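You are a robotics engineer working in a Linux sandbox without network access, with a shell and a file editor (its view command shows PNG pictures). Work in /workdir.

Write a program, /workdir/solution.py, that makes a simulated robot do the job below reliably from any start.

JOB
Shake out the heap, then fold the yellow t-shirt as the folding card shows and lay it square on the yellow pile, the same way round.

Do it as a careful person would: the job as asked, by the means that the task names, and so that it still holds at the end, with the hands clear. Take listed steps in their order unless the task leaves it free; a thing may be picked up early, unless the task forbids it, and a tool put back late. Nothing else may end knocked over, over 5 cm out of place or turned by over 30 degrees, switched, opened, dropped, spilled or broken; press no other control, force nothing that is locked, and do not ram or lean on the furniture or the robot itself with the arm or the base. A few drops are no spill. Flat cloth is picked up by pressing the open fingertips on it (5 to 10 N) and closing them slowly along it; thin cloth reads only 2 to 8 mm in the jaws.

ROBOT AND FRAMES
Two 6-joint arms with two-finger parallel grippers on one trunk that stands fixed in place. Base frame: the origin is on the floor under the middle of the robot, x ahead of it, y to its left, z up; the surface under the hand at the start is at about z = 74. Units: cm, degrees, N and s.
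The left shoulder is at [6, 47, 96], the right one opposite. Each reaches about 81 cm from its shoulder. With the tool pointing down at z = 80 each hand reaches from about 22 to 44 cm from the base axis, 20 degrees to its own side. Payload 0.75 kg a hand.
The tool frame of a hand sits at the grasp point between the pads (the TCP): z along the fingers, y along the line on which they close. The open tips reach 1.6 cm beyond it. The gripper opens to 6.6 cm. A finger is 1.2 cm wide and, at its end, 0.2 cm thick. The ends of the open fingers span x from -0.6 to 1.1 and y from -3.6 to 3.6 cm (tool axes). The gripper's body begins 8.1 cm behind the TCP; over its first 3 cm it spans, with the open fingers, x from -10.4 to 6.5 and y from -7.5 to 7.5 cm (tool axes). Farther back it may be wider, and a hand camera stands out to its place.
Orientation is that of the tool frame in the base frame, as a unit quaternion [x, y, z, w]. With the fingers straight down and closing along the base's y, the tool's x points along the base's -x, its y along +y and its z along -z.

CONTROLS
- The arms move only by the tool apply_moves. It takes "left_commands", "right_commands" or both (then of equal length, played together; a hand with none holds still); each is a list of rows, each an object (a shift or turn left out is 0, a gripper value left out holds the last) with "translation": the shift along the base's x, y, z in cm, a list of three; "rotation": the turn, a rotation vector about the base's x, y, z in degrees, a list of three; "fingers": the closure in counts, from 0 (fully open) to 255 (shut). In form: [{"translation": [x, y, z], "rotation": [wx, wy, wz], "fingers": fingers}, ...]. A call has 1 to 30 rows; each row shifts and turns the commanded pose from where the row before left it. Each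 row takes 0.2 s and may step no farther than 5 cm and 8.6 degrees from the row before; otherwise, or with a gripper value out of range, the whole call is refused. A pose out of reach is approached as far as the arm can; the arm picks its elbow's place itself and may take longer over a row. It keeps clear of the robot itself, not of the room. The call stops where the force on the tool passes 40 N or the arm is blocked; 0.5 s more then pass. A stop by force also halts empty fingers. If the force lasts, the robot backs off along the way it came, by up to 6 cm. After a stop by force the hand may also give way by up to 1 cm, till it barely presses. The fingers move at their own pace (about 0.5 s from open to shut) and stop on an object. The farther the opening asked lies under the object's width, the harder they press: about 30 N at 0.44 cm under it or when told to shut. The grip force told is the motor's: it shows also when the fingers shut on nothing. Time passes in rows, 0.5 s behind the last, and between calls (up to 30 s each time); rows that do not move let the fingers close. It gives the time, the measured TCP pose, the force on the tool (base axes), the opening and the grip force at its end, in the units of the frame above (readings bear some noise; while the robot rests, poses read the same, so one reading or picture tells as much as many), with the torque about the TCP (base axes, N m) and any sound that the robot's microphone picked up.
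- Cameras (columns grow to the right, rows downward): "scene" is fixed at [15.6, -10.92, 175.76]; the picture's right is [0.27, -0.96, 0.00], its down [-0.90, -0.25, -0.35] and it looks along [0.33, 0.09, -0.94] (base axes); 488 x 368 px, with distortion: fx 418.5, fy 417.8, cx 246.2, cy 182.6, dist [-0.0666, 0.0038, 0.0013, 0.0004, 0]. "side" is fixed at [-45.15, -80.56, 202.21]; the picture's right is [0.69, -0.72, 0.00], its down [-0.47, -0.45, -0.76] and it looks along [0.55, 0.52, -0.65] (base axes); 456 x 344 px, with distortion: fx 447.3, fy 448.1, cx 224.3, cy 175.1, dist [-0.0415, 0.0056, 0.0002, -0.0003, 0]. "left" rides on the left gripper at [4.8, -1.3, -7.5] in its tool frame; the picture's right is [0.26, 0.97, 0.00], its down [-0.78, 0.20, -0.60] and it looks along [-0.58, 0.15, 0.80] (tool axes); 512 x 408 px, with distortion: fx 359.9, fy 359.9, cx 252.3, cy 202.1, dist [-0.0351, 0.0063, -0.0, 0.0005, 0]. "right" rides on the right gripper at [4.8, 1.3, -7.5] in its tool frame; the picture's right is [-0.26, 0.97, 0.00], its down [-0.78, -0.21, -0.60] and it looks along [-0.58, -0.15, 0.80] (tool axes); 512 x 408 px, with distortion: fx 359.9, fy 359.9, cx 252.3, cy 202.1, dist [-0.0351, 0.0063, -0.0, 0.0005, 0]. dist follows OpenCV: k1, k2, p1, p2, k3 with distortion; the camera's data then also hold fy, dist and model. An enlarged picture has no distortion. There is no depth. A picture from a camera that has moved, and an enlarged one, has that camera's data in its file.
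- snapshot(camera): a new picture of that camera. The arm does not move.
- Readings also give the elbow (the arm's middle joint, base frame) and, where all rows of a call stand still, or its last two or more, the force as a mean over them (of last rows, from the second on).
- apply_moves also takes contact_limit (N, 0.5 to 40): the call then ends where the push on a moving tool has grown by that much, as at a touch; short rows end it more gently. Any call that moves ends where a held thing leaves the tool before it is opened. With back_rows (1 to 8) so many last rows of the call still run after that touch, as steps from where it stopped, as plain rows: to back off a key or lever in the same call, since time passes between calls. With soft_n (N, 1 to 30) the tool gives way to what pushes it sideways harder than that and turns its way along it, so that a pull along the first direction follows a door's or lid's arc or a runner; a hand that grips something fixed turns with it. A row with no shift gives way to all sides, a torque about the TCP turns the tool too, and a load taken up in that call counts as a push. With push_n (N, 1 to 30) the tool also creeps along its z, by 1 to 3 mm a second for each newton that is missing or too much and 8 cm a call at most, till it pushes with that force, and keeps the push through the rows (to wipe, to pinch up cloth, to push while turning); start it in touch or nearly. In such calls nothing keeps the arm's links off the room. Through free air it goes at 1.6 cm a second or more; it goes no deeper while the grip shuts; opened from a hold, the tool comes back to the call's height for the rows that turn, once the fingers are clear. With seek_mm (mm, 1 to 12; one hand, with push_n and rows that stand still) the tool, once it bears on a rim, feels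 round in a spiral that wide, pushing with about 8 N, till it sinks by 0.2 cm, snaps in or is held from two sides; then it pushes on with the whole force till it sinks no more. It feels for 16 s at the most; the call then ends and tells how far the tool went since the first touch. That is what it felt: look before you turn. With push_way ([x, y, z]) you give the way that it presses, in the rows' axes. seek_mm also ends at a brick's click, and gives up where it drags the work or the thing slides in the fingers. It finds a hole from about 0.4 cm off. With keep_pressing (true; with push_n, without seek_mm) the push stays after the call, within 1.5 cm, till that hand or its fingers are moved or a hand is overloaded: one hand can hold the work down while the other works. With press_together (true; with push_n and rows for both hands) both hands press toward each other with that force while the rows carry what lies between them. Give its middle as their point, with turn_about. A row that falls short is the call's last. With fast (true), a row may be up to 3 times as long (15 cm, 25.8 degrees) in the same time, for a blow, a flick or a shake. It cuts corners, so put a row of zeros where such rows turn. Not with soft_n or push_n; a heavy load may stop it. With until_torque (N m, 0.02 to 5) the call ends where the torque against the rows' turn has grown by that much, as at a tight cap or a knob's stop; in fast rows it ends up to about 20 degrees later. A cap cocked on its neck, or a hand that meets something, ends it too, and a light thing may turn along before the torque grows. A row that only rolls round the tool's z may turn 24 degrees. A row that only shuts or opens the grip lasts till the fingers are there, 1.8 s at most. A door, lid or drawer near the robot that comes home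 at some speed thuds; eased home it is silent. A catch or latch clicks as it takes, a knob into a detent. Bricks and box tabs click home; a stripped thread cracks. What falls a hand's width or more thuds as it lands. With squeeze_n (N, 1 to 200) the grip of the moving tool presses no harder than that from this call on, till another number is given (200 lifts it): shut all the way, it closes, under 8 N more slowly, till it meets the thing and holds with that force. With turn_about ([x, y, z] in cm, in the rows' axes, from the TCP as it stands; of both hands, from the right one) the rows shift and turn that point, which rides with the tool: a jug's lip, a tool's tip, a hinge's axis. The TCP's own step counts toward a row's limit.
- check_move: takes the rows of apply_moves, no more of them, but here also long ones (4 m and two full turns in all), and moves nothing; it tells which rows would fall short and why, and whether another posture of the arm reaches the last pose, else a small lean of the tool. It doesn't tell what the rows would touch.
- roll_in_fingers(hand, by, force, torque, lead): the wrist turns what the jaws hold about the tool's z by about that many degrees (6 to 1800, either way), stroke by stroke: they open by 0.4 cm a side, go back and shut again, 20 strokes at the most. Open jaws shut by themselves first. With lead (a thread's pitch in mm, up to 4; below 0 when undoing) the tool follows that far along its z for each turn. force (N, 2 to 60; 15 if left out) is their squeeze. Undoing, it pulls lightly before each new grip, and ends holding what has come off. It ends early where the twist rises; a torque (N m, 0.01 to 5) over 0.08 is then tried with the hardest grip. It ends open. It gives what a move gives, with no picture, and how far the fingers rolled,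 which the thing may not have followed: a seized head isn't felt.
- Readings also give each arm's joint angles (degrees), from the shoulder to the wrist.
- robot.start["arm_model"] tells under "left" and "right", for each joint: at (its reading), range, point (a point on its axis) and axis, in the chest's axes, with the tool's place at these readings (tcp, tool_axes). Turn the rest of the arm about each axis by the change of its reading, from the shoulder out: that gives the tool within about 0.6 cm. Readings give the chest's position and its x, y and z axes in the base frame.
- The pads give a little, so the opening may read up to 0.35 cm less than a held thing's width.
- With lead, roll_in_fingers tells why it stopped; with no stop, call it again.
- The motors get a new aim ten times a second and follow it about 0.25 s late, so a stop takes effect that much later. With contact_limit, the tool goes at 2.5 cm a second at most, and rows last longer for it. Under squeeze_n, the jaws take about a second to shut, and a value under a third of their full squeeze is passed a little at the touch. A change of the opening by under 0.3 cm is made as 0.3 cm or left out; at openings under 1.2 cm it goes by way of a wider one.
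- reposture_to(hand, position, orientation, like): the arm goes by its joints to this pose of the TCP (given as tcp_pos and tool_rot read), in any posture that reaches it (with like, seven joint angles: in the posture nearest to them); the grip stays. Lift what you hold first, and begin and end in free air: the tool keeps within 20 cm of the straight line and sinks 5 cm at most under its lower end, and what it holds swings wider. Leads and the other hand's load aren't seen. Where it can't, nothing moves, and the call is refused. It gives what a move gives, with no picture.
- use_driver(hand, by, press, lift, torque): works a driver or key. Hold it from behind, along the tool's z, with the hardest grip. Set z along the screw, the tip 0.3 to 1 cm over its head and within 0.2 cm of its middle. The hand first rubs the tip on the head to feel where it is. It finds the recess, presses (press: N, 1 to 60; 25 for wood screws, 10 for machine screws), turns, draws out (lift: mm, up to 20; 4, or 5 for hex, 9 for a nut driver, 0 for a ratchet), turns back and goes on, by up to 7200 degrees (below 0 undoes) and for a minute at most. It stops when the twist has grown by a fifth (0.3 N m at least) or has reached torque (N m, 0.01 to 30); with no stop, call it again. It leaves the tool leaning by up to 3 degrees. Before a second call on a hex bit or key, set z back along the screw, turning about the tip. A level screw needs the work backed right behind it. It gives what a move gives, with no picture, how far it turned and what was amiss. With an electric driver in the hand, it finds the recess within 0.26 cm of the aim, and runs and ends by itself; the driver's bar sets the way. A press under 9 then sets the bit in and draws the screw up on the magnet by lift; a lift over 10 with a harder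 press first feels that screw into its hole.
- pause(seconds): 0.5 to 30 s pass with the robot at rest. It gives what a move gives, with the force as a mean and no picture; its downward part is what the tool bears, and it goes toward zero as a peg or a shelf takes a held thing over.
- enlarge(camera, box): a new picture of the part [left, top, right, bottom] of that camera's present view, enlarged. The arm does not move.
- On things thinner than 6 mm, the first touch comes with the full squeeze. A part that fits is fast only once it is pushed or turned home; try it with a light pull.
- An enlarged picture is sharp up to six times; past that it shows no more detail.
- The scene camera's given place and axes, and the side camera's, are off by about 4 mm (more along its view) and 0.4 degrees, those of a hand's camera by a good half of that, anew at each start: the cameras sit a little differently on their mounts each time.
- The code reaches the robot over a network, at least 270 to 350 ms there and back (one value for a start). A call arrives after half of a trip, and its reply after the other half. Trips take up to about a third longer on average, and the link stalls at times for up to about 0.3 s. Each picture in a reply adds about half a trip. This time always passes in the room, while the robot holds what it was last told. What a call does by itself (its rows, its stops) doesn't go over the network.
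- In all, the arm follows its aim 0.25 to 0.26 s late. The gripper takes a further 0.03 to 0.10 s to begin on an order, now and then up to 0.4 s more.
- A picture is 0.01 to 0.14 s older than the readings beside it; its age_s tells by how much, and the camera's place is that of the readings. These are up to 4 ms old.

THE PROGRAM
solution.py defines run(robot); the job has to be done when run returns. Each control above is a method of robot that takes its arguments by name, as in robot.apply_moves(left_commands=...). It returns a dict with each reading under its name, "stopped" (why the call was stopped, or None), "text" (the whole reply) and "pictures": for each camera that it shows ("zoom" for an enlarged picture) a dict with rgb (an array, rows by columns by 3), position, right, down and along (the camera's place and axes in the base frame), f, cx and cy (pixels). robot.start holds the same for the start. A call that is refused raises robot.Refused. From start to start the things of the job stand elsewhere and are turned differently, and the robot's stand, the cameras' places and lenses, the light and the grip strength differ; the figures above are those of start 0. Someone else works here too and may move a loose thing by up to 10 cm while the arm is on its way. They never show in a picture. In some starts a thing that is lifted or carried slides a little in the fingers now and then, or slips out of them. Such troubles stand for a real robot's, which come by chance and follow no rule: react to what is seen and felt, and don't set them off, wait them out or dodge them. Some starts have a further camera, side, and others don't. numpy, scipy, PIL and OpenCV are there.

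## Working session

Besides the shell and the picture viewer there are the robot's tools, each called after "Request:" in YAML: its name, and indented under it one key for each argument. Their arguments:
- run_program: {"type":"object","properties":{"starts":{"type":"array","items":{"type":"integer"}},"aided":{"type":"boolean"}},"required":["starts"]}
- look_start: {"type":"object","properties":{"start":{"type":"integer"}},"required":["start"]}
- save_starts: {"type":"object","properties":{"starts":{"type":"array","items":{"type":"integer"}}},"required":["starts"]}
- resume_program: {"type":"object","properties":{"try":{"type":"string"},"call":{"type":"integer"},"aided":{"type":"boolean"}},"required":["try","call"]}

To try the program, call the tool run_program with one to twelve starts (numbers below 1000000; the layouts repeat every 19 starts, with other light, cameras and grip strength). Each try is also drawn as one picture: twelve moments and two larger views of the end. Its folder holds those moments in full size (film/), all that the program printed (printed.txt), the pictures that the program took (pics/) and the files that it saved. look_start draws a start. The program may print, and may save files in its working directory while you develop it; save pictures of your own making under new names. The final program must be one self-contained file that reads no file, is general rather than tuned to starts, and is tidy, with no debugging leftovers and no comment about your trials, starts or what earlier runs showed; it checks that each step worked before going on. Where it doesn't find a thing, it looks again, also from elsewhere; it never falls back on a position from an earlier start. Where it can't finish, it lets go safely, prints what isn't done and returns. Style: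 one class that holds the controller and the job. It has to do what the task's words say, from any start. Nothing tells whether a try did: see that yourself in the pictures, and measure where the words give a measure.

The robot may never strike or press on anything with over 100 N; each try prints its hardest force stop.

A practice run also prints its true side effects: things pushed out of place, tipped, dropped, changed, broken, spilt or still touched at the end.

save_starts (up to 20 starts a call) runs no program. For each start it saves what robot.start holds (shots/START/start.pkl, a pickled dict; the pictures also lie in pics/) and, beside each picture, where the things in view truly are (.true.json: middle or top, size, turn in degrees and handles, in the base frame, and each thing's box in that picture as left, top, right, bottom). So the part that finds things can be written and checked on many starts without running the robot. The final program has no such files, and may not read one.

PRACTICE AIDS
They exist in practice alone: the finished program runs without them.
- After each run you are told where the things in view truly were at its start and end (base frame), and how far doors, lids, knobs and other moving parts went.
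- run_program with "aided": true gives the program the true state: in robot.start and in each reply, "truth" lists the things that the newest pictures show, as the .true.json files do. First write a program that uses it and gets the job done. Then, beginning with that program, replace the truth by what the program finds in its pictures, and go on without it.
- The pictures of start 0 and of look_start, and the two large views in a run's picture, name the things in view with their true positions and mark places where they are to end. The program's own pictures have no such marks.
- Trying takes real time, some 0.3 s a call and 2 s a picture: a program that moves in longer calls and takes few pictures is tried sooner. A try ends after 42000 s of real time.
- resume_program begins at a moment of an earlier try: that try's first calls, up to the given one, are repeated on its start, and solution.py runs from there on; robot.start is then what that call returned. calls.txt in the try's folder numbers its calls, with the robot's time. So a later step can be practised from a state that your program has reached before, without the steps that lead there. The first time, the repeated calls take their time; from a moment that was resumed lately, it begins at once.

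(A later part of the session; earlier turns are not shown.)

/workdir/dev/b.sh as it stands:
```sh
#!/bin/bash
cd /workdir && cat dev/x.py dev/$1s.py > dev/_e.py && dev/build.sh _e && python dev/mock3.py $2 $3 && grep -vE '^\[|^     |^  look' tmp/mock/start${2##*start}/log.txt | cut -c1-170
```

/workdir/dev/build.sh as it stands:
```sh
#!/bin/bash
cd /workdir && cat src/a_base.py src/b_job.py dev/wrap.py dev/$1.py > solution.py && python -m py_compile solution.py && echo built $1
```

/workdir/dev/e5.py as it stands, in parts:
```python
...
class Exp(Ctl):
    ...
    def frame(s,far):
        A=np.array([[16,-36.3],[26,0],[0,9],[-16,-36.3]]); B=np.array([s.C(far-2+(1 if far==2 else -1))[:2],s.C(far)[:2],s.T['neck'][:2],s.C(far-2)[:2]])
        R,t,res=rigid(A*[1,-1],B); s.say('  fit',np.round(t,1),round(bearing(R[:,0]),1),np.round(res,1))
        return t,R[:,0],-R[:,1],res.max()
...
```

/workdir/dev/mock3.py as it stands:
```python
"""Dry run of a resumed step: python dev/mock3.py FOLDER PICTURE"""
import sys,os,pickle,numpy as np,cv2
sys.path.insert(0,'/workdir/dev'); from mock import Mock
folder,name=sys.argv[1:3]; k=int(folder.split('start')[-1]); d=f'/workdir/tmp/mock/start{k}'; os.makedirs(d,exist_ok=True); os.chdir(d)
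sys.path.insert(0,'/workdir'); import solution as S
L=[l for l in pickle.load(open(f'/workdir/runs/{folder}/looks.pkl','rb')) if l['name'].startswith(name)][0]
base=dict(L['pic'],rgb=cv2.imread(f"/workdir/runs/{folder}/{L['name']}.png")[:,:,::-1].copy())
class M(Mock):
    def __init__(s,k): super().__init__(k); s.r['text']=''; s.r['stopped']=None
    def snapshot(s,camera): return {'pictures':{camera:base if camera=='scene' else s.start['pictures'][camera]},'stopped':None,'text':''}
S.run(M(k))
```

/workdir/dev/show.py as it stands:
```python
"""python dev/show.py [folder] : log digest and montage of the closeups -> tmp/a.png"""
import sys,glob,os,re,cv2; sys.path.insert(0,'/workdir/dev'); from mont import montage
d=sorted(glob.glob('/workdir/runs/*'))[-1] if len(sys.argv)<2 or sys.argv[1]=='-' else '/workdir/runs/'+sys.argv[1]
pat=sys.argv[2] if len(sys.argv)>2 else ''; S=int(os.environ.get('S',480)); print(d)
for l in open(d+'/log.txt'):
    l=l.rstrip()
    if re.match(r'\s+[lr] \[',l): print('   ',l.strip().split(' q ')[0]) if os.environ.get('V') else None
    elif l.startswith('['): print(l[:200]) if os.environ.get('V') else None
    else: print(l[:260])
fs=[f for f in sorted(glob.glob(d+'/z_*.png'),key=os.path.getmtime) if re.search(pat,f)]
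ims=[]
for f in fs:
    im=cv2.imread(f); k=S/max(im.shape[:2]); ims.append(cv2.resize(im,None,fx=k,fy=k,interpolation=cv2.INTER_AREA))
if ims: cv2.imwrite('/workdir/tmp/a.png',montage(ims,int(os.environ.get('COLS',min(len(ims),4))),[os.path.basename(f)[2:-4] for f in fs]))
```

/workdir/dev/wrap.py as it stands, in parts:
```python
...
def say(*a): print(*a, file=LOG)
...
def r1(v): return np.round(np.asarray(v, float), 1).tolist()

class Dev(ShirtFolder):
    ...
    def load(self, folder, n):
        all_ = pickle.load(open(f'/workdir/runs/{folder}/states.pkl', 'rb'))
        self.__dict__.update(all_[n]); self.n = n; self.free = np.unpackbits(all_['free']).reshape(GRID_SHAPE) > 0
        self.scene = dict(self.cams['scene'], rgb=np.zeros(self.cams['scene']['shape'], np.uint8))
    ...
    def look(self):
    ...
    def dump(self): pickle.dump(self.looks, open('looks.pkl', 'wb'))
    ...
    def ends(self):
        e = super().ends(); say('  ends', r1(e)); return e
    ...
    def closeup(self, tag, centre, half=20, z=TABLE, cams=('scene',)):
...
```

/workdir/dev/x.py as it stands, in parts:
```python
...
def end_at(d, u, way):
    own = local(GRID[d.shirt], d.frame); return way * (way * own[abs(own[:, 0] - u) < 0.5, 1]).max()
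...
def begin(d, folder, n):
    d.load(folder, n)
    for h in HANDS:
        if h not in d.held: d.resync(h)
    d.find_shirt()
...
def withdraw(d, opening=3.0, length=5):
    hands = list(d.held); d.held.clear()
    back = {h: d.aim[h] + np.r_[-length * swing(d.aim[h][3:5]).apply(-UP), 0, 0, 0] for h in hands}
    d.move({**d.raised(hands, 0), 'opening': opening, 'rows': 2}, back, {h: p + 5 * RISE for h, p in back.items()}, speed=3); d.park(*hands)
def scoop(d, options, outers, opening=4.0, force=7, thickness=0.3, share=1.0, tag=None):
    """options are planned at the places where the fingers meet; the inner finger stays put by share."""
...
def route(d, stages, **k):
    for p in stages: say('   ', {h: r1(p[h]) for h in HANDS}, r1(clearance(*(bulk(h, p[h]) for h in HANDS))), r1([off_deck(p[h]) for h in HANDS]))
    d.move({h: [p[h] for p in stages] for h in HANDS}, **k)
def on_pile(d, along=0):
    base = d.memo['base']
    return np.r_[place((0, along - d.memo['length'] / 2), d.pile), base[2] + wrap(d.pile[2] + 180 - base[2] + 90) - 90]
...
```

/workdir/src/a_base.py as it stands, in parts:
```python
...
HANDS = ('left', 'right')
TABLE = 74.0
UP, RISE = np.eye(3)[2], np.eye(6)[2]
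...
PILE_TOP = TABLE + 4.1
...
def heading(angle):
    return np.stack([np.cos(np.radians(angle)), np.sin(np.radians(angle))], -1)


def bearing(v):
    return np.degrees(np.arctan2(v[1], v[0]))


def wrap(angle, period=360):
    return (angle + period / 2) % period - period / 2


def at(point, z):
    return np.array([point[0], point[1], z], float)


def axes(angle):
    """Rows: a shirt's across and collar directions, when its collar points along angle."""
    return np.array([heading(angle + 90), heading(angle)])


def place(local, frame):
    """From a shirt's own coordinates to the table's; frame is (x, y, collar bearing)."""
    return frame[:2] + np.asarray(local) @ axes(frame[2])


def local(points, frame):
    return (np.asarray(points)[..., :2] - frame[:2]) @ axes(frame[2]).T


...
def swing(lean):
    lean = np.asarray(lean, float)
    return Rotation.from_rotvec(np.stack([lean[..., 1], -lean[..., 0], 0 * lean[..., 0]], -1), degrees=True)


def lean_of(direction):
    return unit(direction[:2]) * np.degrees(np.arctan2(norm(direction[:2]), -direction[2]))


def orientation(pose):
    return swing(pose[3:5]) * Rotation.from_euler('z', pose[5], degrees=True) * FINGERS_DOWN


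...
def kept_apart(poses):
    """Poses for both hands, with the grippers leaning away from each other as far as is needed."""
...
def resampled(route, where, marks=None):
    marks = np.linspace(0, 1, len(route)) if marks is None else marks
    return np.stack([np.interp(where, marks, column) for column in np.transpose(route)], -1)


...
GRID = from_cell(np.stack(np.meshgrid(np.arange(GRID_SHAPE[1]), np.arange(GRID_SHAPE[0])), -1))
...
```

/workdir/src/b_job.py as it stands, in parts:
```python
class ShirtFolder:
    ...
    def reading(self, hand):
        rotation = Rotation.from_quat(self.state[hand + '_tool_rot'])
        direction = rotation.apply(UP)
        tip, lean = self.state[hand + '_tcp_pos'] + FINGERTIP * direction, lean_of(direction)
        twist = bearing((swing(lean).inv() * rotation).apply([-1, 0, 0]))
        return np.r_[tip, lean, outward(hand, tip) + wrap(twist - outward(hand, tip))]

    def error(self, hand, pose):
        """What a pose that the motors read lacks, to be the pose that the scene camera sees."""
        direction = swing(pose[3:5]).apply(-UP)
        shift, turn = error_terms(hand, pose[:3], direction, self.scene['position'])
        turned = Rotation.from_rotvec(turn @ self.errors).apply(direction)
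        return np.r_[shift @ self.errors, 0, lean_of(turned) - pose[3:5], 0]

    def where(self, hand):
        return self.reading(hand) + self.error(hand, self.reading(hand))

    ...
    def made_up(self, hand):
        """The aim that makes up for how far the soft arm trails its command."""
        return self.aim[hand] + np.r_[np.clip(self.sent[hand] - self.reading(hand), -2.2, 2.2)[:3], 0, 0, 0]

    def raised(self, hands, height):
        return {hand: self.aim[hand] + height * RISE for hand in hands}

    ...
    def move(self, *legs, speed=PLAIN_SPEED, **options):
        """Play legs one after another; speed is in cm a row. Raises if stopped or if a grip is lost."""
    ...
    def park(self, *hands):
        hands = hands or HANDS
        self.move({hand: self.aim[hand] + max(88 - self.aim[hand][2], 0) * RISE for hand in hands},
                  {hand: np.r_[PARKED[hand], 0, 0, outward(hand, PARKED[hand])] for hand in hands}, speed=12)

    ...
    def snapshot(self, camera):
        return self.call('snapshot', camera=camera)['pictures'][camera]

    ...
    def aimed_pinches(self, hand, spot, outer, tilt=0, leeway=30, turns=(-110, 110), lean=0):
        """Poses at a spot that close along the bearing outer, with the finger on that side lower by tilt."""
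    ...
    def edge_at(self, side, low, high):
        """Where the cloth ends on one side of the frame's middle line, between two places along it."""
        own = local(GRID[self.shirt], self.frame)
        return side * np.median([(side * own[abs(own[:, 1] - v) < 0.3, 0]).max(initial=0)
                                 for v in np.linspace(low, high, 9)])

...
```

```bash
cd /workdir && V=1 S=600 COLS=3 python dev/show.py | grep -v "^    {" | sed 's/ *left joints allow.*//' | cut -c1-220 | tail -40
```

```text
/workdir/runs/031_start3
variant {}
  look v01_start 124 T [[37.1, -11.4, 75.3], [46.7, -12.2, 75.6], [38.0, -2.8, 75.7], [44.1, -5.9, 74.5]] neck [40.0, -13.2, 74.3] open 0.27 top 78.9 pile [39.6, 22.9, 1.0]
  ends [-12.2, 12.0]
  spots {'left': [-5.8, 6.6], 'right': [7.9, 6.6]} mid 0.8 shoulder 11.1 sides [-9.0, 10.5]
  scoop {'left': [32.6, -8.3, 74.0, 27.8, -1.3, -40.4], 'right': [46.2, -9.1, 74.0, -8.1, 16.1, 187.3]} {'left': 6.3, 'right': 6.3}
[125] start 17r wall 9 t 246.7
    l [30.6, -9.4, 76.9, 31.0, -6.4, -40.7] err [0.0, 1.2, -0.9] F [-0.2, 2.1, 0.3] w 6.26
    r [46.9, -13.0, 78.1, -9.6, 15.4, 186.8] err [0.3, -0.7, 0.3] F [1.7, 1.1, 0.1] w 6.26
[126] start 10r push wall 43 t 249.5
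    l [32.0, -9.3, 75.2, 31.2, -6.7, -41.7] err [-0.5, 0.1, -2.1] F [-0.6, 1.0, 8.2] w 0.82
    r [46.3, -9.4, 74.2, -9.8, 15.6, 187.0] err [0.3, -0.9, -1.9] F [-3.4, -4.4, 8.3] w 0.82
  widths [0.82, 0.82] {'left': [-0.5, -1.0], 'right': [0.0, -0.3]}
[128] start 27r wall 125 t 256.3
    l [30.0, 29.9, 101.7, -0.6, -0.6, -88.9] err [0.1, 0.3, 0.1] F [2.4, -2.3, 1.0] w 0.75
    r [30.4, 15.1, 100.7, 14.2, 37.3, 91.5] err [0.2, -0.7, -0.9] F [-2.0, -5.8, -1.7] w 0.65
[131] start 10r wall 170 t 260.2
    l [45.2, 30.4, 81.7, -20.6, -21.9, -52.3] err [-0.5, 0.6, 0.1] F [-4.0, 0.4, -0.6] w 0.75
    r [45.7, 15.4, 80.5, 6.4, 68.5, 80.1] err [-0.4, -0.7, -1.1] F [-2.9, -3.7, 1.5] w 0.65
  at {'left': [7.4, 5.8], 'right': [-7.6, 5.9]}
[134] start 6r wall 275 t 268.0
    l [47.0, 32.1, 89.8, -21.9, -22.4, -51.4] err [-0.5, 0.4, -1.2] F [-0.8, 0.1, -1.5] w 4.05
    r [45.7, 10.9, 86.5, 5.0, 66.4, 79.4] err [0.1, -0.6, -2.0] F [2.6, 3.8, -1.3] w 4.05
[135] start 11r wall 280 t 271.0
    l [20.2, 62.3, 104.1, -0.4, -0.4, 46.8] err [0.3, 0.4, 0.1] F [0.4, 0.6, 0.3] w 4.05
    r [20.5, -65.5, 104.1, -0.4, 0.5, -53.4] err [0.6, 0.4, 0.1] F [-1.2, 0.3, -0.5] w 4.05
  look v02_start 136 T [[48.6, 25.2, 80.4], [50.8, 17.9, 79.6], [40.2, 25.4, 78.9], [37.9, 20.7, 81.8]] neck [46.7, 23.1, 80.1] open 0.24 top 83.2 pile [39.6, 22.9, 1.0]
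{'name': 'yellow t-shirt', 'centre': [39.1, 24.4, 79.9], 'corners': [[30.5, 14.6, 79.9], [50.7, 14.6, 79.0], [51.2, 31.0, 80.3], [31.0, 35.6, 77.0]], 'top_z': 83.2, 'own_corners': [[48.6, 25.2, 80.4], [50.8, 17.9, 79.6],
== end call 138 wall 283 t 271.0
```

View /workdir/tmp/a.png

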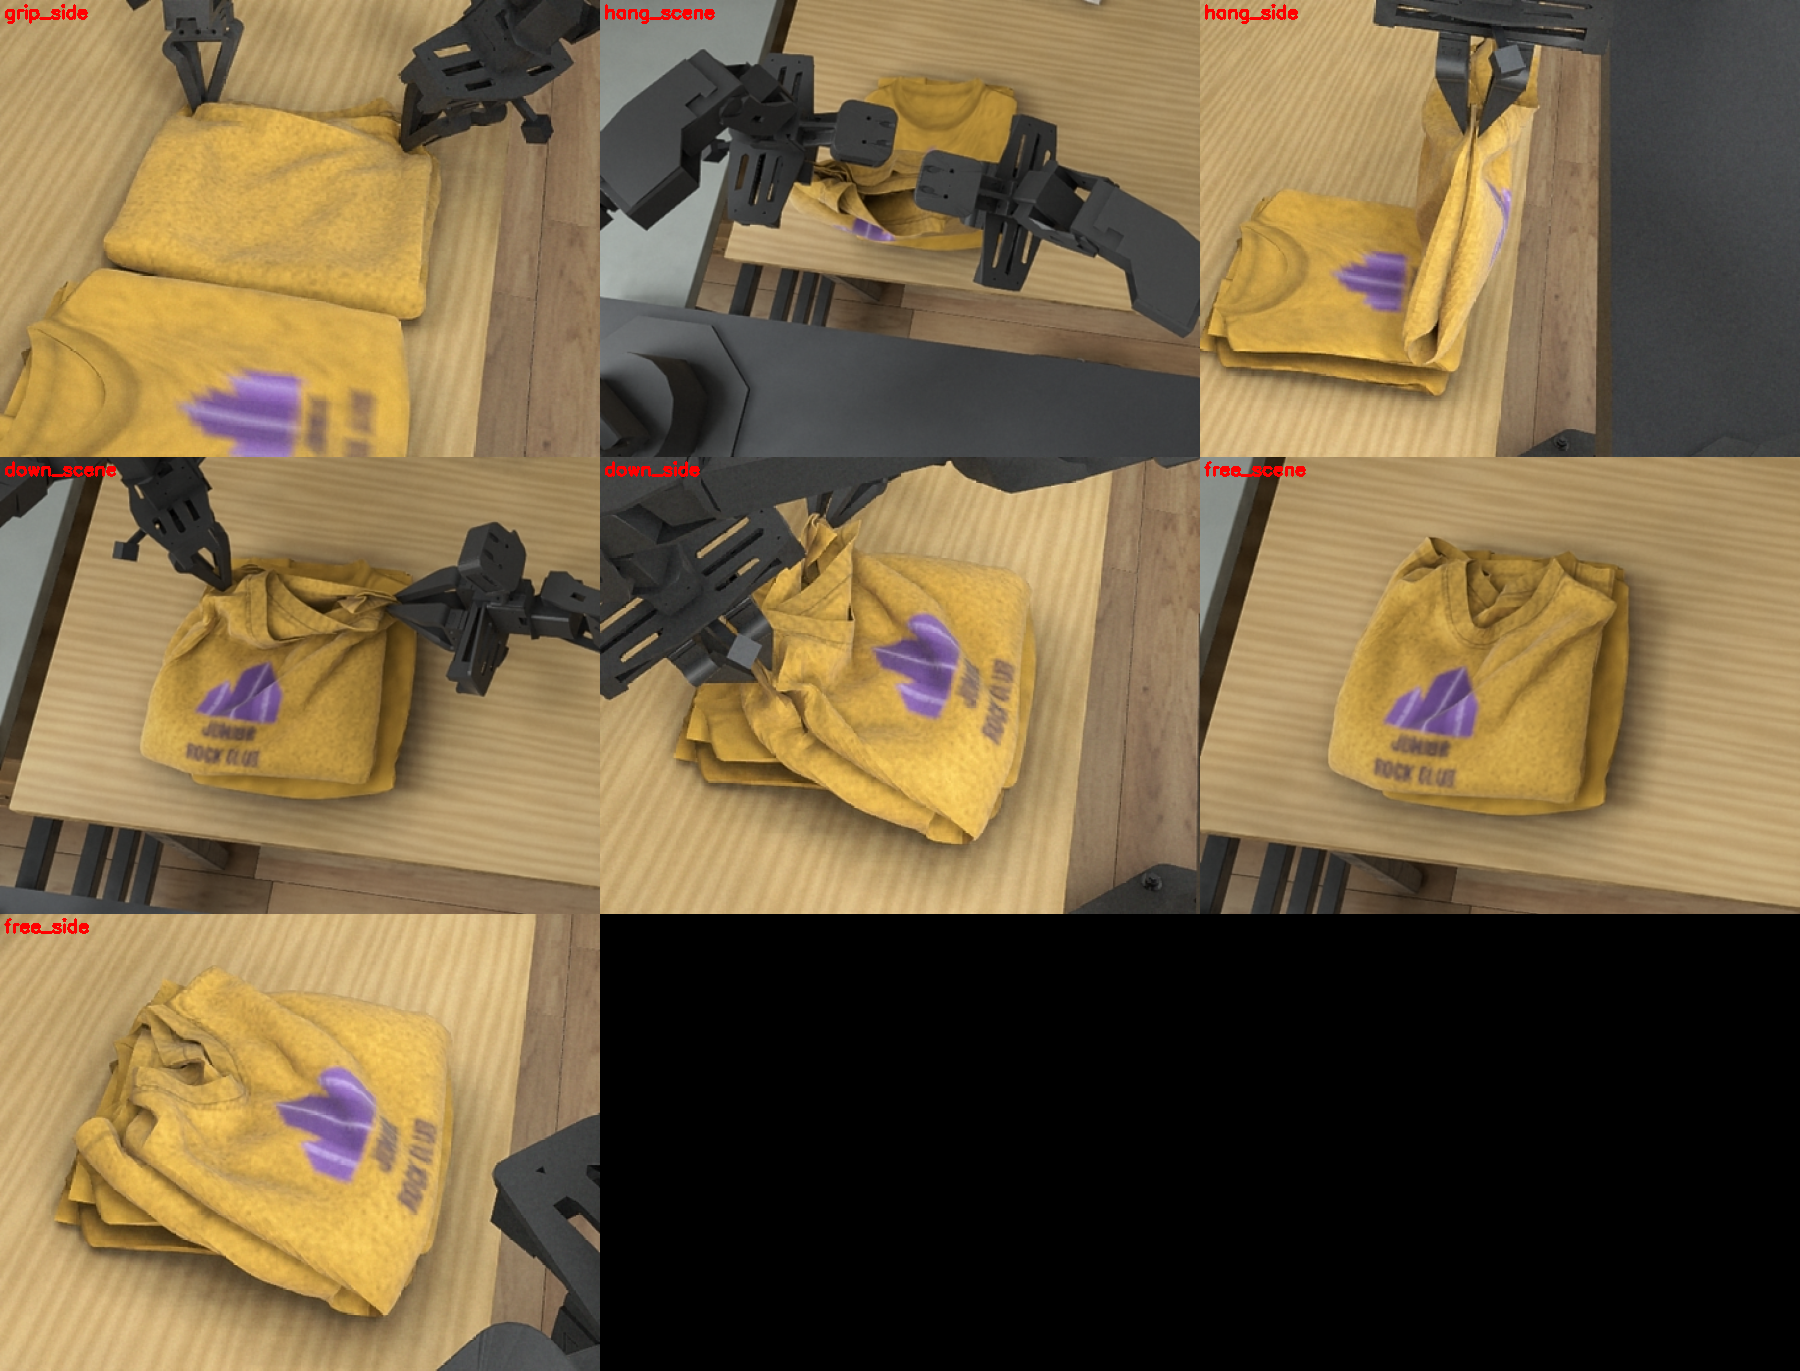

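```bash
cd /workdir && python - <<'E'
import json,glob
for s in range(19):
    T={}
    for f in glob.glob(f'shots/{s}/pics/*.true.json'):
        j=json.load(open(f)); 
        for t in (j if isinstance(j,list) else j.get('things',[])): T[t['name']]=t
    out=[]
    for n,t in T.items():
        if 'card' in n and 'carton' not in n: out.append((n,{k:v for k,v in t.items() if k not in('name','box')}))
    print(s,out if s<2 else [(o[1].get('centre'),o[1].get('size'),o[1].get('yaw')) for o in out])
    if s==0: print(list(T))
E
```

```text
0 [('folding card', {'centre': [73.0, 14.4, 88.5], 'size': [42.0, 13.6, 29.0], 'yaw': -95.0, 'tilt': 0, 'foot_top_z': [74.0, 103.0]})]
['yellow t-shirt', 'folded yellow t-shirt', 'malachite box', 'azurite box', 'folding card']
1 []
2 []
3 []
4 [([67.6, 3.0, 88.5], [42.0, 13.6, 29.0], -74.0)]
5 [([79.0, 29.4, 88.5], [42.0, 13.6, 29.0], -98.0)]
6 []
7 []
8 [([75.4, 21.9, 88.5], [42.0, 13.6, 29.0], -87.0)]
9 []
10 []
11 [([76.3, 7.4, 88.5], [42.0, 13.6, 29.0], -70.0)]
12 [([70.9, 28.2, 88.5], [42.0, 13.6, 29.0], -97.0)]
13 [([65.2, 48.2, 88.5], [42.0, 13.6, 29.0], -33.0)]
14 []
15 []
16 [([73.7, 20.7, 88.5], [42.0, 13.6, 29.0], -101.0)]
17 [([69.3, 21.8, 88.5], [42.0, 13.6, 29.0], -77.0)]
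18 []
```

View /workdir/runs/031_start3/v01_start.png

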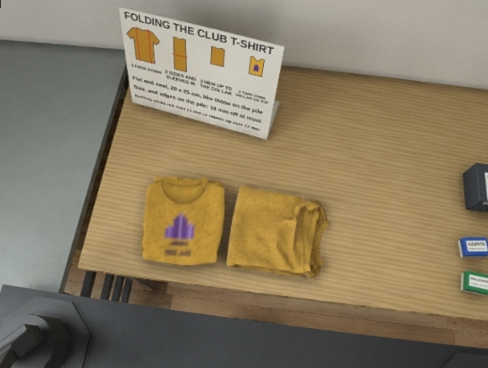

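```bash
cd /workdir && cat >> dev/x.py <<'E'
def pose_of(tip, rotation, near):
    lean = lean_of(rotation.apply(UP)); twist = bearing((swing(lean).inv() * rotation).apply([-1, 0, 0]))
    return np.r_[tip, lean, near + wrap(twist - near)]
def take_collar_end(d, inner=(4.4, 4.4), opening=5.5, tilts=(19, 19), askews=(-45, 58), force=9, inside=(2.5, 2.5)):
    fold, collar = d.ends()
    sides = [d.edge_at(s, collar - 9, collar - 3) for s in (-1, 1)]; sides[1] -= 0.3
    mid = sum(d.edge_at(s, fold + 3, collar - 6) for s in (1, -1)) / 2 - 0.25
    shoulder = np.mean([end_at(d, mid + s * 8, 1) for s in (1, -1)])
    spots = {h: np.array([e - s * i, shoulder - n]) for h, s, e, i, n in zip(HANDS, (-1, 1), sides, inside, inner)}
    say('  spots', {h: r1(s) for h, s in spots.items()}, 'mid', r1(mid), 'shoulder', r1(shoulder), 'sides', r1(sides))
    outers = {h: d.frame[2] + a for h, a in zip(HANDS, askews)}
    grips = scoop(d, {h: d.aimed_pinches(h, place(spots[h], d.frame), outers[h], t, 12, (-60, 60)) for h, t in zip(HANDS, tilts)}, outers, opening, force, thickness=2.0)
    m = d.memo; m.update(base=np.r_[place((mid, fold), d.frame), d.frame[2]], length=collar - fold, grips=grips, slant={})
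    m['own'] = {h: local(d.where(h), m['base']) for h in HANDS}
    for h, s in zip(HANDS, (1, -1)):
        g = d.where(h); ridge = heading(g[5]) * np.sign(s * heading(g[5]) @ axes(d.frame[2])[0])
        m['slant'][h] = abs(wrap(g[5] + 90 - d.frame[2], 180)) + g[3:5] @ ridge
    say('  slant', m['slant'])
def holding(d, frame, v, z, hung, pitch=(0, 0), wider=0.3):
    """frame lies on the fold and faces the way that the collar did"""
    m = d.memo; poses = {}; across = axes(frame[2])[0]; turned = frame[2] - m['base'][2]
    for h, s, p in zip(HANDS, (1, -1), pitch):
        g = m['grips'][h]; tip = at(place((m['own'][h][0] - s * wider * hung, v), frame), z)
        low = np.r_[tip, g[3:5] @ axes(m['base'][2]).T @ axes(frame[2]), g[5] + turned]
        high = np.r_[tip, s * m['slant'][h] * across, frame[2] + 90]
        high = pose_of(tip, swing(p * heading(frame[2])) * orientation(high), high[5])
        poses[h] = low + hung * (high - low)
    return kept_apart(poses)
def lift_and_turn(d, land=1.0):
    m = d.memo; base = m['base']; hang = np.mean([m['own'][h][1] for h in HANDS]); high = PILE_TOP + hang + 4
    up = [holding(d, base, v, z, f) for v, z, f in ((hang - 1, TABLE + 6, 0), (0.7 * hang, TABLE + 0.75 * hang, 0.15), (0.5 * hang, TABLE + hang + 2, 0.3), (0.5 * hang, high, 0.3))]
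    start = np.r_[place((0, 0.5 * hang), base), base[2]]; end = on_pile(d, land)
    route(d, up + [holding(d, start + s * (end - start), 0, high, 0.3 + 0.7 * s) for s in np.linspace(0.1, 1, 10)], speed=3.5)
    d.move({h: d.made_up(h) for h in HANDS}); m['lag'] = {h: (d.aim[h] - holding(d, end, 0, high, 1)[h]) * (1, 1, 1, 0, 0, 0) for h in HANDS}; say('  lag', m['lag'])
    d.closeup('hang', end[:2], 25, high - 10, ('scene', 'side'))
def lay_on_pile(d, pitch=(30, 10), land=1.0, short=0.5, end_z=3.5):
    m = d.memo; hang = np.mean([m['own'][h][1] for h in HANDS]); end = on_pile(d)
    path = resampled([(land, hang + 4), (land + 0.5, hang - 0.5), (0.5 * hang, 0.75 * hang), (0.8 * hang, 0.45 * hang), (hang - short, end_z)], np.linspace(0, 1, 9))
    route(d, [{h: p + m['lag'][h] for h, p in holding(d, end, -v, PILE_TOP + z, 1, s * np.array(pitch)).items()} for (v, z), s in zip(path, np.linspace(0, 1, 9))], speed=3)
    say('  at', {h: r1(local(d.where(h), d.pile)) for h in HANDS})
    d.closeup('down', d.pile, 22, PILE_TOP, ('scene', 'side'))
E
cat > dev/e6s.py <<'E'
def main(d):
    begin(d, '028_start3', 123)
    take_collar_end(d)
    d.closeup('grip', GRID[d.shirt].mean(0), 22, TABLE, ('side',))
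    lift_and_turn(d)
    lay_on_pile(d)
    withdraw(d, 3.5)
    d.look(); d.closeup('free', d.pile, 20, PILE_TOP, ('scene', 'side')); say(d.T)
E
dev/b.sh e6 028_start3 v03
```

```text
built _e
variant {}
  ends [-12.3, 12.0]
  spots {'left': [-6.5, 6.6], 'right': [8.4, 6.6]} mid 0.8 shoulder 11.0 sides [-9.0, 10.9]
  scoop {'left': [31.9, -8.3, 74.0, 24.8, -1.3, -52.9], 'right': [46.7, -9.2, 74.0, -13.7, 13.3, 51.9]} {'left': 5.5, 'right': 5.5}
  widths [0.3, 0.3] {'left': [0.0, 0.1], 'right': [-0.0, -0.1]}
  slant {'left': np.float64(67.52601269652877), 'right': np.float64(53.445377652631734)}
    {'left': [31.9, -7.3, 80.0, 24.8, -1.3, -52.9], 'right': [46.7, -8.2, 80.0, -13.7, 13.3, 51.9]} 8.7 [5.4, 26.2]
    {'left': [32.2, -2.7, 88.1, 31.2, -1.7, -45.5], 'right': [47.0, -3.5, 88.1, -8.3, 23.8, 43.6]} 8.4 [11.7, 28.1]
    {'left': [32.3, 1.1, 94.9, 37.6, -2.1, -38.1], 'right': [47.3, 0.3, 94.9, -3.6, 35.5, 35.3]} 8.9 [16.7, 30.1]
    {'left': [32.3, 1.1, 101.0, 37.6, -2.1, -38.1], 'right': [47.3, 0.3, 101.0, 0.1, 39.6, 35.3]} 8.5 [22.6, 33.1]
    {'left': [31.3, 4.4, 101.0, 39.8, -8.3, -43.1], 'right': [46.1, 1.3, 101.0, -3.4, 41.7, 22.9]} 10.8 [21.8, 32.6]
    {'left': [30.5, 7.7, 101.0, 40.9, -15.2, -48.2], 'right': [44.6, 2.4, 101.0, -6.9, 43.6, 10.5]} 13.0 [21.2, 32.3]
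    {'left': [29.8, 10.9, 101.0, 40.8, -22.6, -53.3], 'right': [43.1, 3.6, 101.0, -10.2, 45.0, -2.0]} 15.0 [20.5, 31.9]
    {'left': [29.3, 14.0, 101.0, 39.3, -30.2, -58.4], 'right': [41.3, 4.8, 101.0, -13.2, 45.8, -14.4]} 16.8 [20.0, 30.3]
    {'left': [28.9, 17.1, 101.0, 36.5, -37.9, -63.5], 'right': [39.4, 6.1, 101.0, -15.6, 45.7, -26.8]} 18.3 [19.5, 28.9]
    {'left': [28.6, 20.0, 101.0, 31.5, -44.6, -68.6], 'right': [37.4, 7.6, 101.0, -16.7, 45.4, -39.3]} 19.1 [19.2, 27.7]
    {'left': [28.5, 22.8, 101.0, 26.3, -52.3, -73.7], 'right': [35.3, 9.2, 101.0, -16.4, 44.7, -51.7]} 20.1 [18.8, 26.8]
    {'left': [28.4, 25.5, 101.0, 19.2, -58.5, -78.8], 'right': [33.2, 10.9, 101.0, -13.3, 46.1, -64.1]} 20.6 [18.6, 25.7]
    {'left': [28.3, 28.0, 101.0, 10.7, -63.6, -83.9], 'right': [30.9, 12.8, 101.0, -7.6, 50.2, -76.6]} 21.3 [18.5, 22.3]
    {'left': [28.4, 30.3, 101.0, 1.2, -67.5, -89.0], 'right': [28.6, 14.9, 101.0, -0.9, 53.4, -89.0]} 21.9 [18.6, 19.0]
  lag {'left': array([ 1.80300848e-03, -4.37764789e-05, -5.98846750e-01,  0.00000000e+00,
    {'left': [28.4, 30.3, 100.4, 1.2, -67.5, -89.0], 'right': [28.6, 14.9, 100.4, -0.9, 53.4, -89.0]} 21.9 [18.1, 18.5]
    {'left': [28.6, 30.3, 98.1, -0.6, -67.6, -86.5], 'right': [28.9, 14.9, 98.1, -1.8, 53.4, -89.6]} 21.9 [16.3, 16.7]
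    {'left': [28.9, 30.3, 95.9, -2.5, -67.7, -84.0], 'right': [29.1, 14.9, 95.9, -2.7, 53.4, -90.3]} 21.9 [14.6, 15.1]
    {'left': [32.8, 30.4, 93.8, -4.3, -67.8, -81.5], 'right': [33.1, 15.0, 93.8, -3.5, 53.4, -90.9]} 21.9 [16.0, 16.4]
    {'left': [36.8, 30.4, 91.6, -6.1, -68.1, -78.9], 'right': [37.0, 15.0, 91.6, -4.4, 53.4, -91.5]} 21.9 [18.0, 18.6]
    {'left': [39.6, 30.5, 88.8, -7.9, -68.3, -76.4], 'right': [39.9, 15.1, 88.8, -5.0, 53.9, -92.1]} 22.0 [18.8, 19.3]
    {'left': [42.4, 30.5, 86.0, -9.6, -68.6, -73.9], 'right': [42.7, 15.1, 86.0, -2.6, 59.5, -92.8]} 22.5 [20.3, 19.3]
    {'left': [44.1, 30.6, 83.5, -11.4, -69.0, -71.3], 'right': [44.3, 15.2, 83.5, -0.2, 64.5, -93.4]} 23.0 [21.3, 19.2]
    {'left': [45.7, 30.6, 81.0, -13.1, -69.4, -68.7], 'right': [46.0, 15.2, 81.0, 1.4, 67.8, -94.0]} 23.2 [22.7, 19.8]
  at {'left': [7.5, 6.2], 'right': [-7.8, 6.3]}
{'name': 'yellow t-shirt', 'centre': [44.9, -8.4, 77.5], 'corners': [[33.3, -5.5, 74.3], [50.2, -16.9, 79.9], [54.6, -8.5, 77.1], [43.0, 3.9, 74.5]], 'top_z': 84.3, 'own_
== end call 140 wall 1 t 22.6
```

```bash
cd /workdir && sed -i 's/    lay_on_pile(d)/    lay_on_pile(d, end_z=4.3)/' dev/e6s.py && dev/b.sh e6 028_start3 v03 | tail -1
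```

```text
== end call 140 wall 1 t 22.6
```

Request:
resume_program:
  try: "028_start3"
  call: 123
  aided: true

```text
start 3: the program ran to its end; ended at 270 s after 17 calls; force stops 0; side effects: none; picture: runs/032_start3/film.png
truly, at the start (base frame, cm): yellow t-shirt middle [44.9, -8.4, 77.5], its own corners (two of the hem, then the upper outer ends) [[47.4, -14.4, 74.1], [42.6, -9.3, 74.1], [45.9, 2.2, 74.1], [48.7, -5.9, 74.1]], the middle of its top edge [47.1, -6.7, 81.6], 17% lying open; folded yellow t-shirt middle [40.7, 22.7, 77.1], turned -85.0 degrees; folded yellow t-shirt middle [41.9, 23.5, 75.0], turned -87.0 degrees
truly, at the end (base frame, cm): yellow t-shirt middle [35.9, 18.8, 78.5], its own corners (two of the hem, then the upper outer ends) [[44.9, 36.1, 78.4], [52.2, 19.3, 79.5], [39.2, 24.4, 80.5], [21.8, 18.1, 64.9]], the middle of its top edge [36.8, 12.0, 82.4], 32% lying open; amethyst box middle [33.5, -62.8, 75.7], turned -85.0 degrees; malachite box middle [33.5, -52.6, 75.7], turned -96.0 degrees; brown carton left bottom flap middle [35.0, -78.5, 74.8], turned to 0.0 degrees (shut 90.0, open 0.0); pyrite box middle [42.7, -62.8, 75.7], turned -93.0 degrees; brown carton front bottom flap middle [34.6, -82.0, 74.2], turned to 0.0 degrees (shut 90.0, open 0.0); azurite box middle [42.7, -52.6, 75.7], turned -83.0 degrees; brown carton left wall middle [43.0, -78.5, 74.8], turned to 2.0 degrees (shut 90.0, open 0.0); brown carton middle [43.0, -82.0, 74.2], turned -90.0 degrees; brown carton left top flap middle [51.0, -78.5, 74.8], turned to 0.0 degrees (shut 90.0, open 0.0); brown carton back bottom flap middle [34.6, -96.0, 75.1], turned to 0.0 degrees (shut 90.0, open 0.0)
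truly, parts that move: brown carton left bottom flap turns from 90 (shut) to 0 (open) degrees: 0 at the start, 0 to 0 on the way, 0 at the end; brown carton front bottom flap turns from 90 (shut) to 0 (open) degrees: 0 at the start, 0 to 0 on the way, 0 at the end; brown carton left wall turns from 90 (shut) to 0 (open) degrees: 2 at the start, 2 to 2 on the way, 2 at the end; brown carton left top flap turns from 90 (shut) to 0 (open) degrees: 0 at the start, 0 to 0 on the way, 0 at the end; brown carton back bottom flap turns from 90 (shut) to 0 (open) degrees: 0 at the start, 0 to 0 on the way, 0 at the end
```

```bash
cd /workdir && V=1 S=600 COLS=3 python dev/show.py | grep -v "^    {" | sed 's/ *left joints allow.*//' | cut -c1-220 | tail -40
```

```text
/workdir/runs/032_start3
variant {}
  look v01_start 124 T [[37.1, -11.4, 75.3], [46.7, -12.2, 75.6], [38.0, -2.8, 75.7], [44.1, -5.9, 74.5]] neck [40.0, -13.2, 74.3] open 0.27 top 78.9 pile [39.6, 22.9, 1.0]
  ends [-12.2, 12.0]
  spots {'left': [-6.5, 6.7], 'right': [8.2, 6.7]} mid 0.8 shoulder 11.1 sides [-9.0, 10.7]
  scoop {'left': [31.8, -8.4, 74.0, 26.1, -1.6, -50.0], 'right': [46.5, -9.2, 74.0, -14.4, 12.5, 55.0]} {'left': 5.5, 'right': 5.5}
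[125] start 11r wall 7 t 245.7
    l [29.4, -9.1, 76.8, 28.1, -4.8, -50.9] err [-0.4, 1.0, -1.0] F [-0.9, 4.3, 0.4] w 5.54
    r [49.3, -11.8, 77.8, -12.3, 14.2, 54.2] err [0.5, -0.9, -0.0] F [0.5, 0.2, 0.0] w 5.54
[126] start 10r push wall 45 t 248.5
    l [31.2, -9.3, 74.9, 29.0, -6.4, -51.2] err [-1.1, -0.1, -2.5] F [-2.5, 5.0, 5.8] w 0.17
    r [47.0, -9.4, 74.2, -13.4, 13.4, 54.4] err [1.1, -1.0, -2.3] F [-0.1, -3.0, 7.7] w 0.65
  widths [0.17, 0.65] {'left': [-0.6, -0.9], 'right': [0.5, -0.1]}
  slant {'left': np.float64(71.0028053956924), 'right': np.float64(54.66756958976568)}
[128] start 30r wall 154 t 256.0
    l [28.0, 28.4, 101.7, 11.4, -67.4, -82.1] err [-0.3, -2.5, 0.2] F [-1.2, -1.1, -0.2] w 0.17
    r [31.9, 11.7, 99.4, -9.1, 47.4, -75.4] err [3.4, -2.7, -2.1] F [3.1, 3.5, -0.2] w 0.51
[129] start 3r wall 171 t 257.4
    l [28.0, 31.0, 101.9, 0.6, -72.3, -87.9] err [-0.3, 0.2, 0.4] F [-2.4, -1.0, -1.5] w 0.17
    r [29.2, 13.9, 99.3, -2.2, 51.1, -89.0] err [0.6, -0.6, -2.2] F [2.7, 3.5, -0.9] w 0.51
[130] start 1r wall 183 t 258.5
    l [28.3, 31.1, 101.5, 0.7, -72.1, -87.6] err [-0.3, 0.5, 0.3] F [-2.4, 0.3, -0.5] w 0.17
    r [28.7, 14.3, 100.7, -2.1, 50.2, -89.6] err [0.7, -0.8, -3.1] F [-0.4, 0.4, -1.8] w 0.51
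  lag {'left': array([ 0.32631771, -0.20149163, -0.35276276,  0.        ,  0.        ,
        0.        ]), 'right': array([-0.62427457,  0.55500618,  2.2       ,  0.        ,  0.        ,
        0.        ])}
[133] start 10r wall 240 t 262.4
    l [46.4, 31.5, 82.2, -10.6, -73.8, -65.9] err [-0.2, 0.5, 0.2] F [-2.8, 0.2, 1.9] w 0.17
    r [46.0, 14.6, 83.4, 2.8, 69.9, -94.6] err [0.2, -0.8, -1.2] F [-3.1, -4.0, 2.3] w 0.51
  at {'left': [8.5, 7.0], 'right': [-8.4, 6.3]}
[136] start 6r wall 283 t 265.6
    l [47.1, 35.9, 87.8, -11.7, -74.3, -65.6] err [-0.2, 0.2, -0.6] F [0.6, 0.3, -1.3] w 3.47
    r [46.1, 9.9, 88.6, -0.0, 65.8, -95.3] err [0.4, -0.9, -2.8] F [1.1, 1.7, -2.7] w 3.5
[137] start 10r wall 289 t 268.4
    l [20.0, 62.0, 104.7, 0.2, -0.1, 46.3] err [0.1, 0.1, 0.7] F [1.5, 1.8, 1.3] w 3.47
    r [20.2, -65.8, 104.0, -0.7, 0.6, -54.1] err [0.3, 0.1, -0.0] F [-1.8, 0.5, -1.6] w 3.5
  look v02_start 138 T [[44.9, 36.1, 78.4], [52.2, 19.3, 79.5], [39.2, 24.4, 80.5], [21.8, 18.1, 64.9]] neck [36.8, 12.0, 82.4] open 0.32 top 84.5 pile [39.6, 22.9, 1.0]
{'name': 'yellow t-shirt', 'centre': [35.9, 18.8, 78.5], 'corners': [[24.0, 25.2, 70.6], [25.6, 11.1, 74.8], [53.7, 15.6, 78.1], [45.1, 36.0, 77.3]], 'top_z': 84.5, 'own_corners': [[44.9, 36.1, 78.4], [52.2, 19.3, 79.5],
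== end call 140 wall 292 t 268.4
```

View /workdir/tmp/a.png

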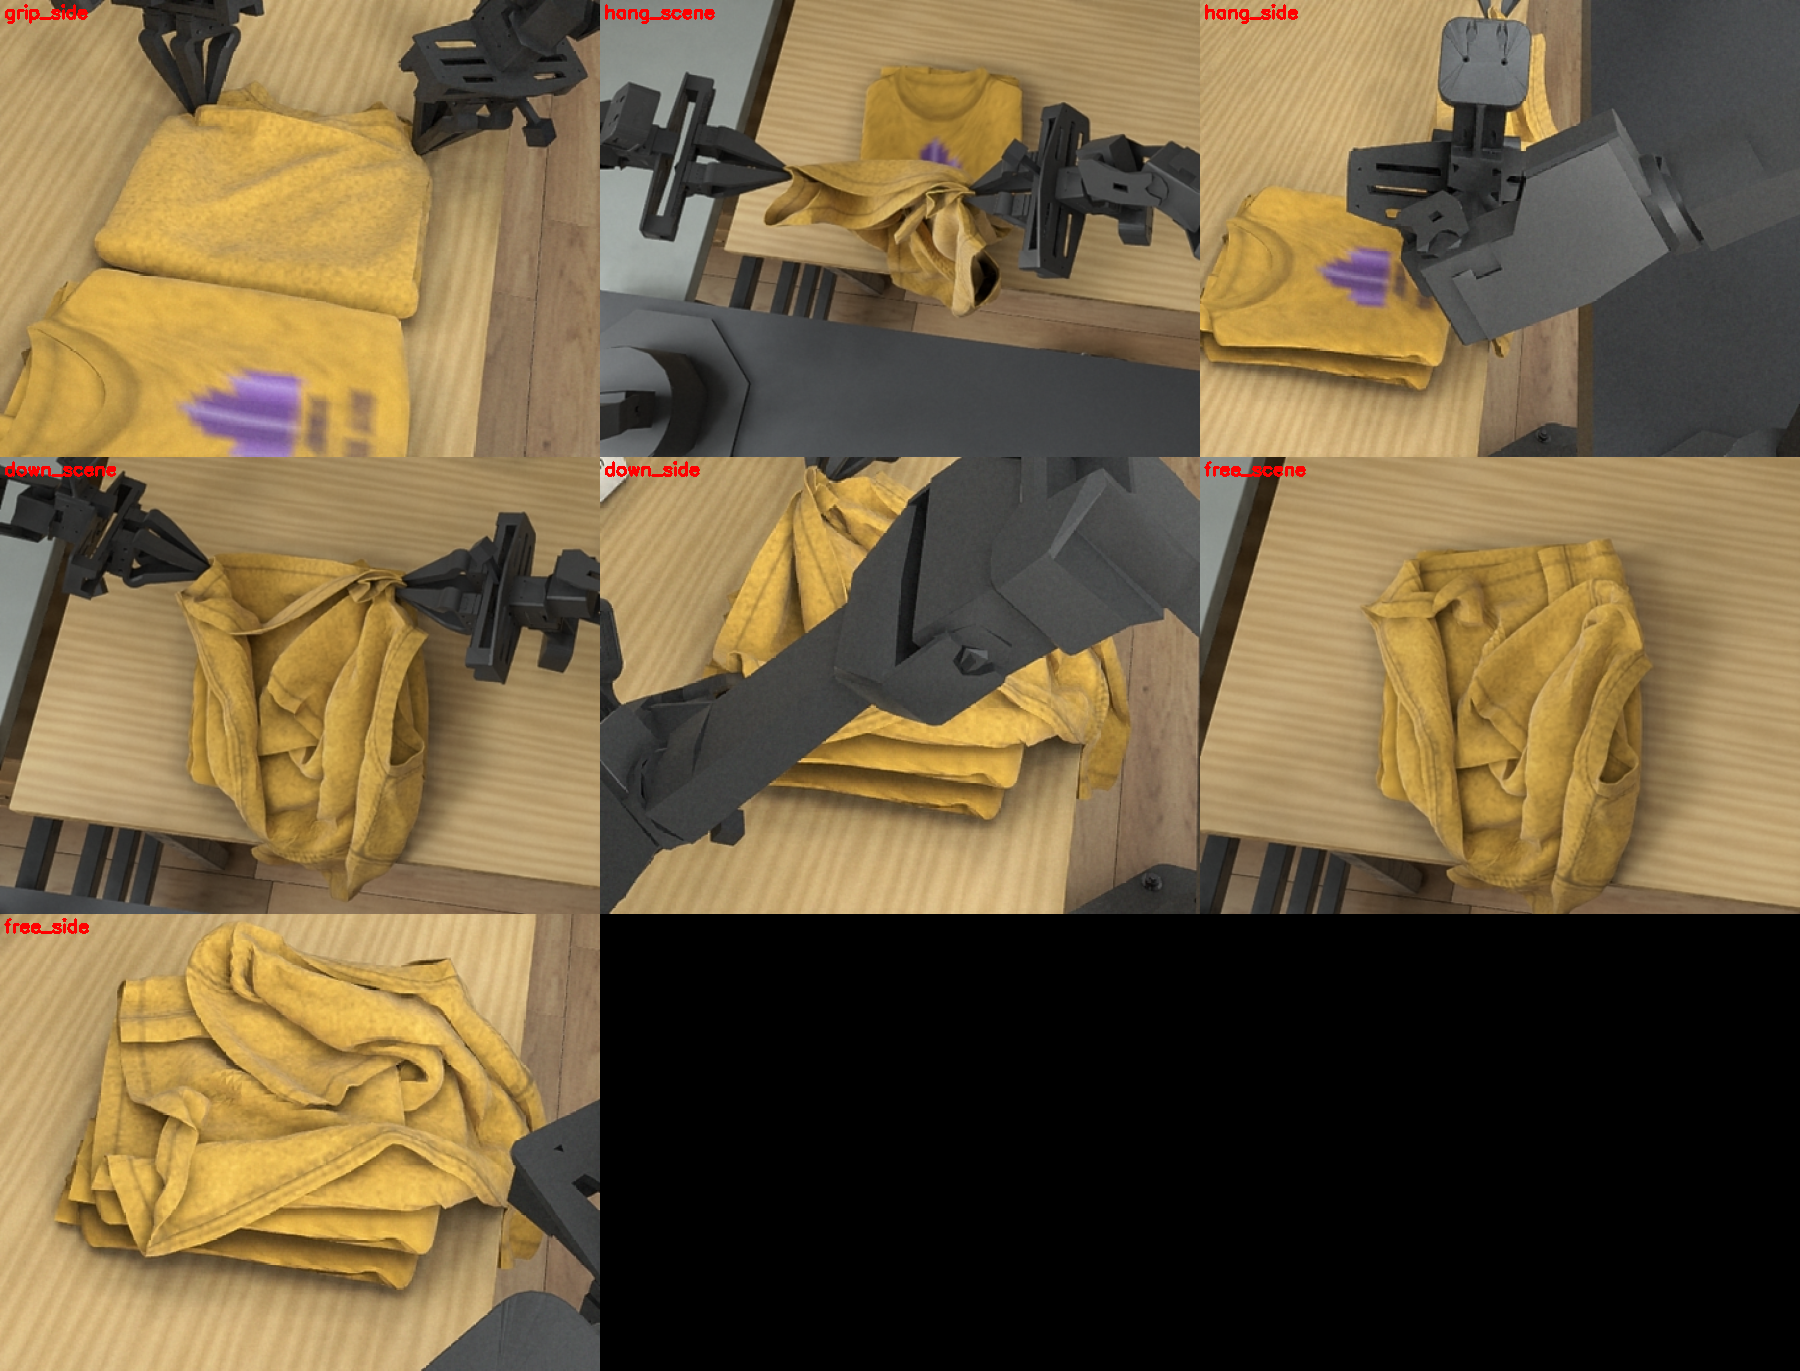

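```bash
cd /workdir && cat > dev/e8s.py <<'E'
def main(d):
    begin(d, '028_start3', 123); out = []
    scene = dict(d.scene)
    P = [{'left': [30.0, -10.5, 77.3, 26.1, -1.6, -50], 'right': [48.7, -10.8, 77.3, -14.4, 12.5, 55]},
         {'left': [30.0, -10.5, 81, 26.1, -1.6, -50], 'right': [48.7, -10.8, 81, -14.4, 12.5, 55]},
         {'left': [48, 8, 78, -4, -7, 0], 'right': [30, -10, 78, 6, -7, 0]},
         {'left': [30, 8, 78, 0, 0, -40], 'right': [48, -10, 78, 0, 16, 180]},
         {'left': [47, -10, 79, 15, -35, -60], 'right': [29, 9, 79, 10, 25, 60]}]
    for p in P[:4]:
        p = {h: np.array(v, float) for h, v in p.items()}
        d.move({**{h: v + 8 * RISE for h, v in p.items()}, 'opening': 5.5, 'speed': 10}, {}, {**p, 'speed': 3.5}, {})
        for h in HANDS:
            pic = d.snapshot(h); out.append(dict(hand=h, pic=pic, reading=d.reading(h), error=d.error(h, d.reading(h))))
        d.move(d.raised(HANDS, 8)); d.park()
    pickle.dump((scene, out), open('hands.pkl', 'wb'))
E
dev/b.sh e8 028_start3 v03 | tail -3
```

```text
built _e
variant {}
== end call 144 wall 1 t 30.4
```

Request:
resume_program:
  try: "028_start3"
  call: 123
  aided: true

```text
start 3: the program ran to its end; ended at 279 s after 21 calls; force stops 0; side effects: none; picture: runs/033_start3/film.png
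truly, at the start (base frame, cm): yellow t-shirt middle [44.9, -8.4, 77.5], its own corners (two of the hem, then the upper outer ends) [[47.4, -14.4, 74.1], [42.6, -9.3, 74.1], [45.9, 2.2, 74.1], [48.7, -5.9, 74.1]], the middle of its top edge [47.1, -6.7, 81.6], 17% lying open; folded yellow t-shirt middle [40.7, 22.7, 77.1], turned -85.0 degrees; folded yellow t-shirt middle [41.9, 23.5, 75.0], turned -87.0 degrees
truly, at the end (base frame, cm): yellow t-shirt middle [40.9, -1.1, 75.3], its own corners (two of the hem, then the upper outer ends) [[37.1, -11.4, 75.3], [46.7, -12.2, 75.6], [38.0, -2.8, 75.7], [44.1, -5.9, 74.5]], the middle of its top edge [40.0, -13.2, 74.3], 27% lying open; amethyst box middle [33.5, -62.8, 75.7], turned -85.0 degrees; malachite box middle [33.5, -52.6, 75.7], turned -96.0 degrees; brown carton left bottom flap middle [35.0, -78.5, 74.8], turned to 0.0 degrees (shut 90.0, open 0.0); pyrite box middle [42.7, -62.8, 75.7], turned -93.0 degrees; brown carton front bottom flap middle [34.6, -82.0, 74.2], turned to 0.0 degrees (shut 90.0, open 0.0); azurite box middle [42.7, -52.6, 75.7], turned -83.0 degrees; brown carton left wall middle [43.0, -78.5, 74.8], turned to 2.0 degrees (shut 90.0, open 0.0); brown carton left top flap middle [51.0, -78.5, 74.8], turned to 0.0 degrees (shut 90.0, open 0.0); brown carton back bottom flap middle [34.6, -96.0, 75.1], turned to 0.0 degrees (shut 90.0, open 0.0)
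truly, parts that move: brown carton left bottom flap turns from 90 (shut) to 0 (open) degrees: 0 at the start, 0 to 0 on the way, 0 at the end; brown carton front bottom flap turns from 90 (shut) to 0 (open) degrees: 0 at the start, 0 to 0 on the way, 0 at the end; brown carton left wall turns from 90 (shut) to 0 (open) degrees: 2 at the start, 2 to 2 on the way, 2 at the end; brown carton left top flap turns from 90 (shut) to 0 (open) degrees: 0 at the start, 0 to 0 on the way, 0 at the end; brown carton back bottom flap turns from 90 (shut) to 0 (open) degrees: 0 at the start, 0 to 0 on the way, 0 at the end
```

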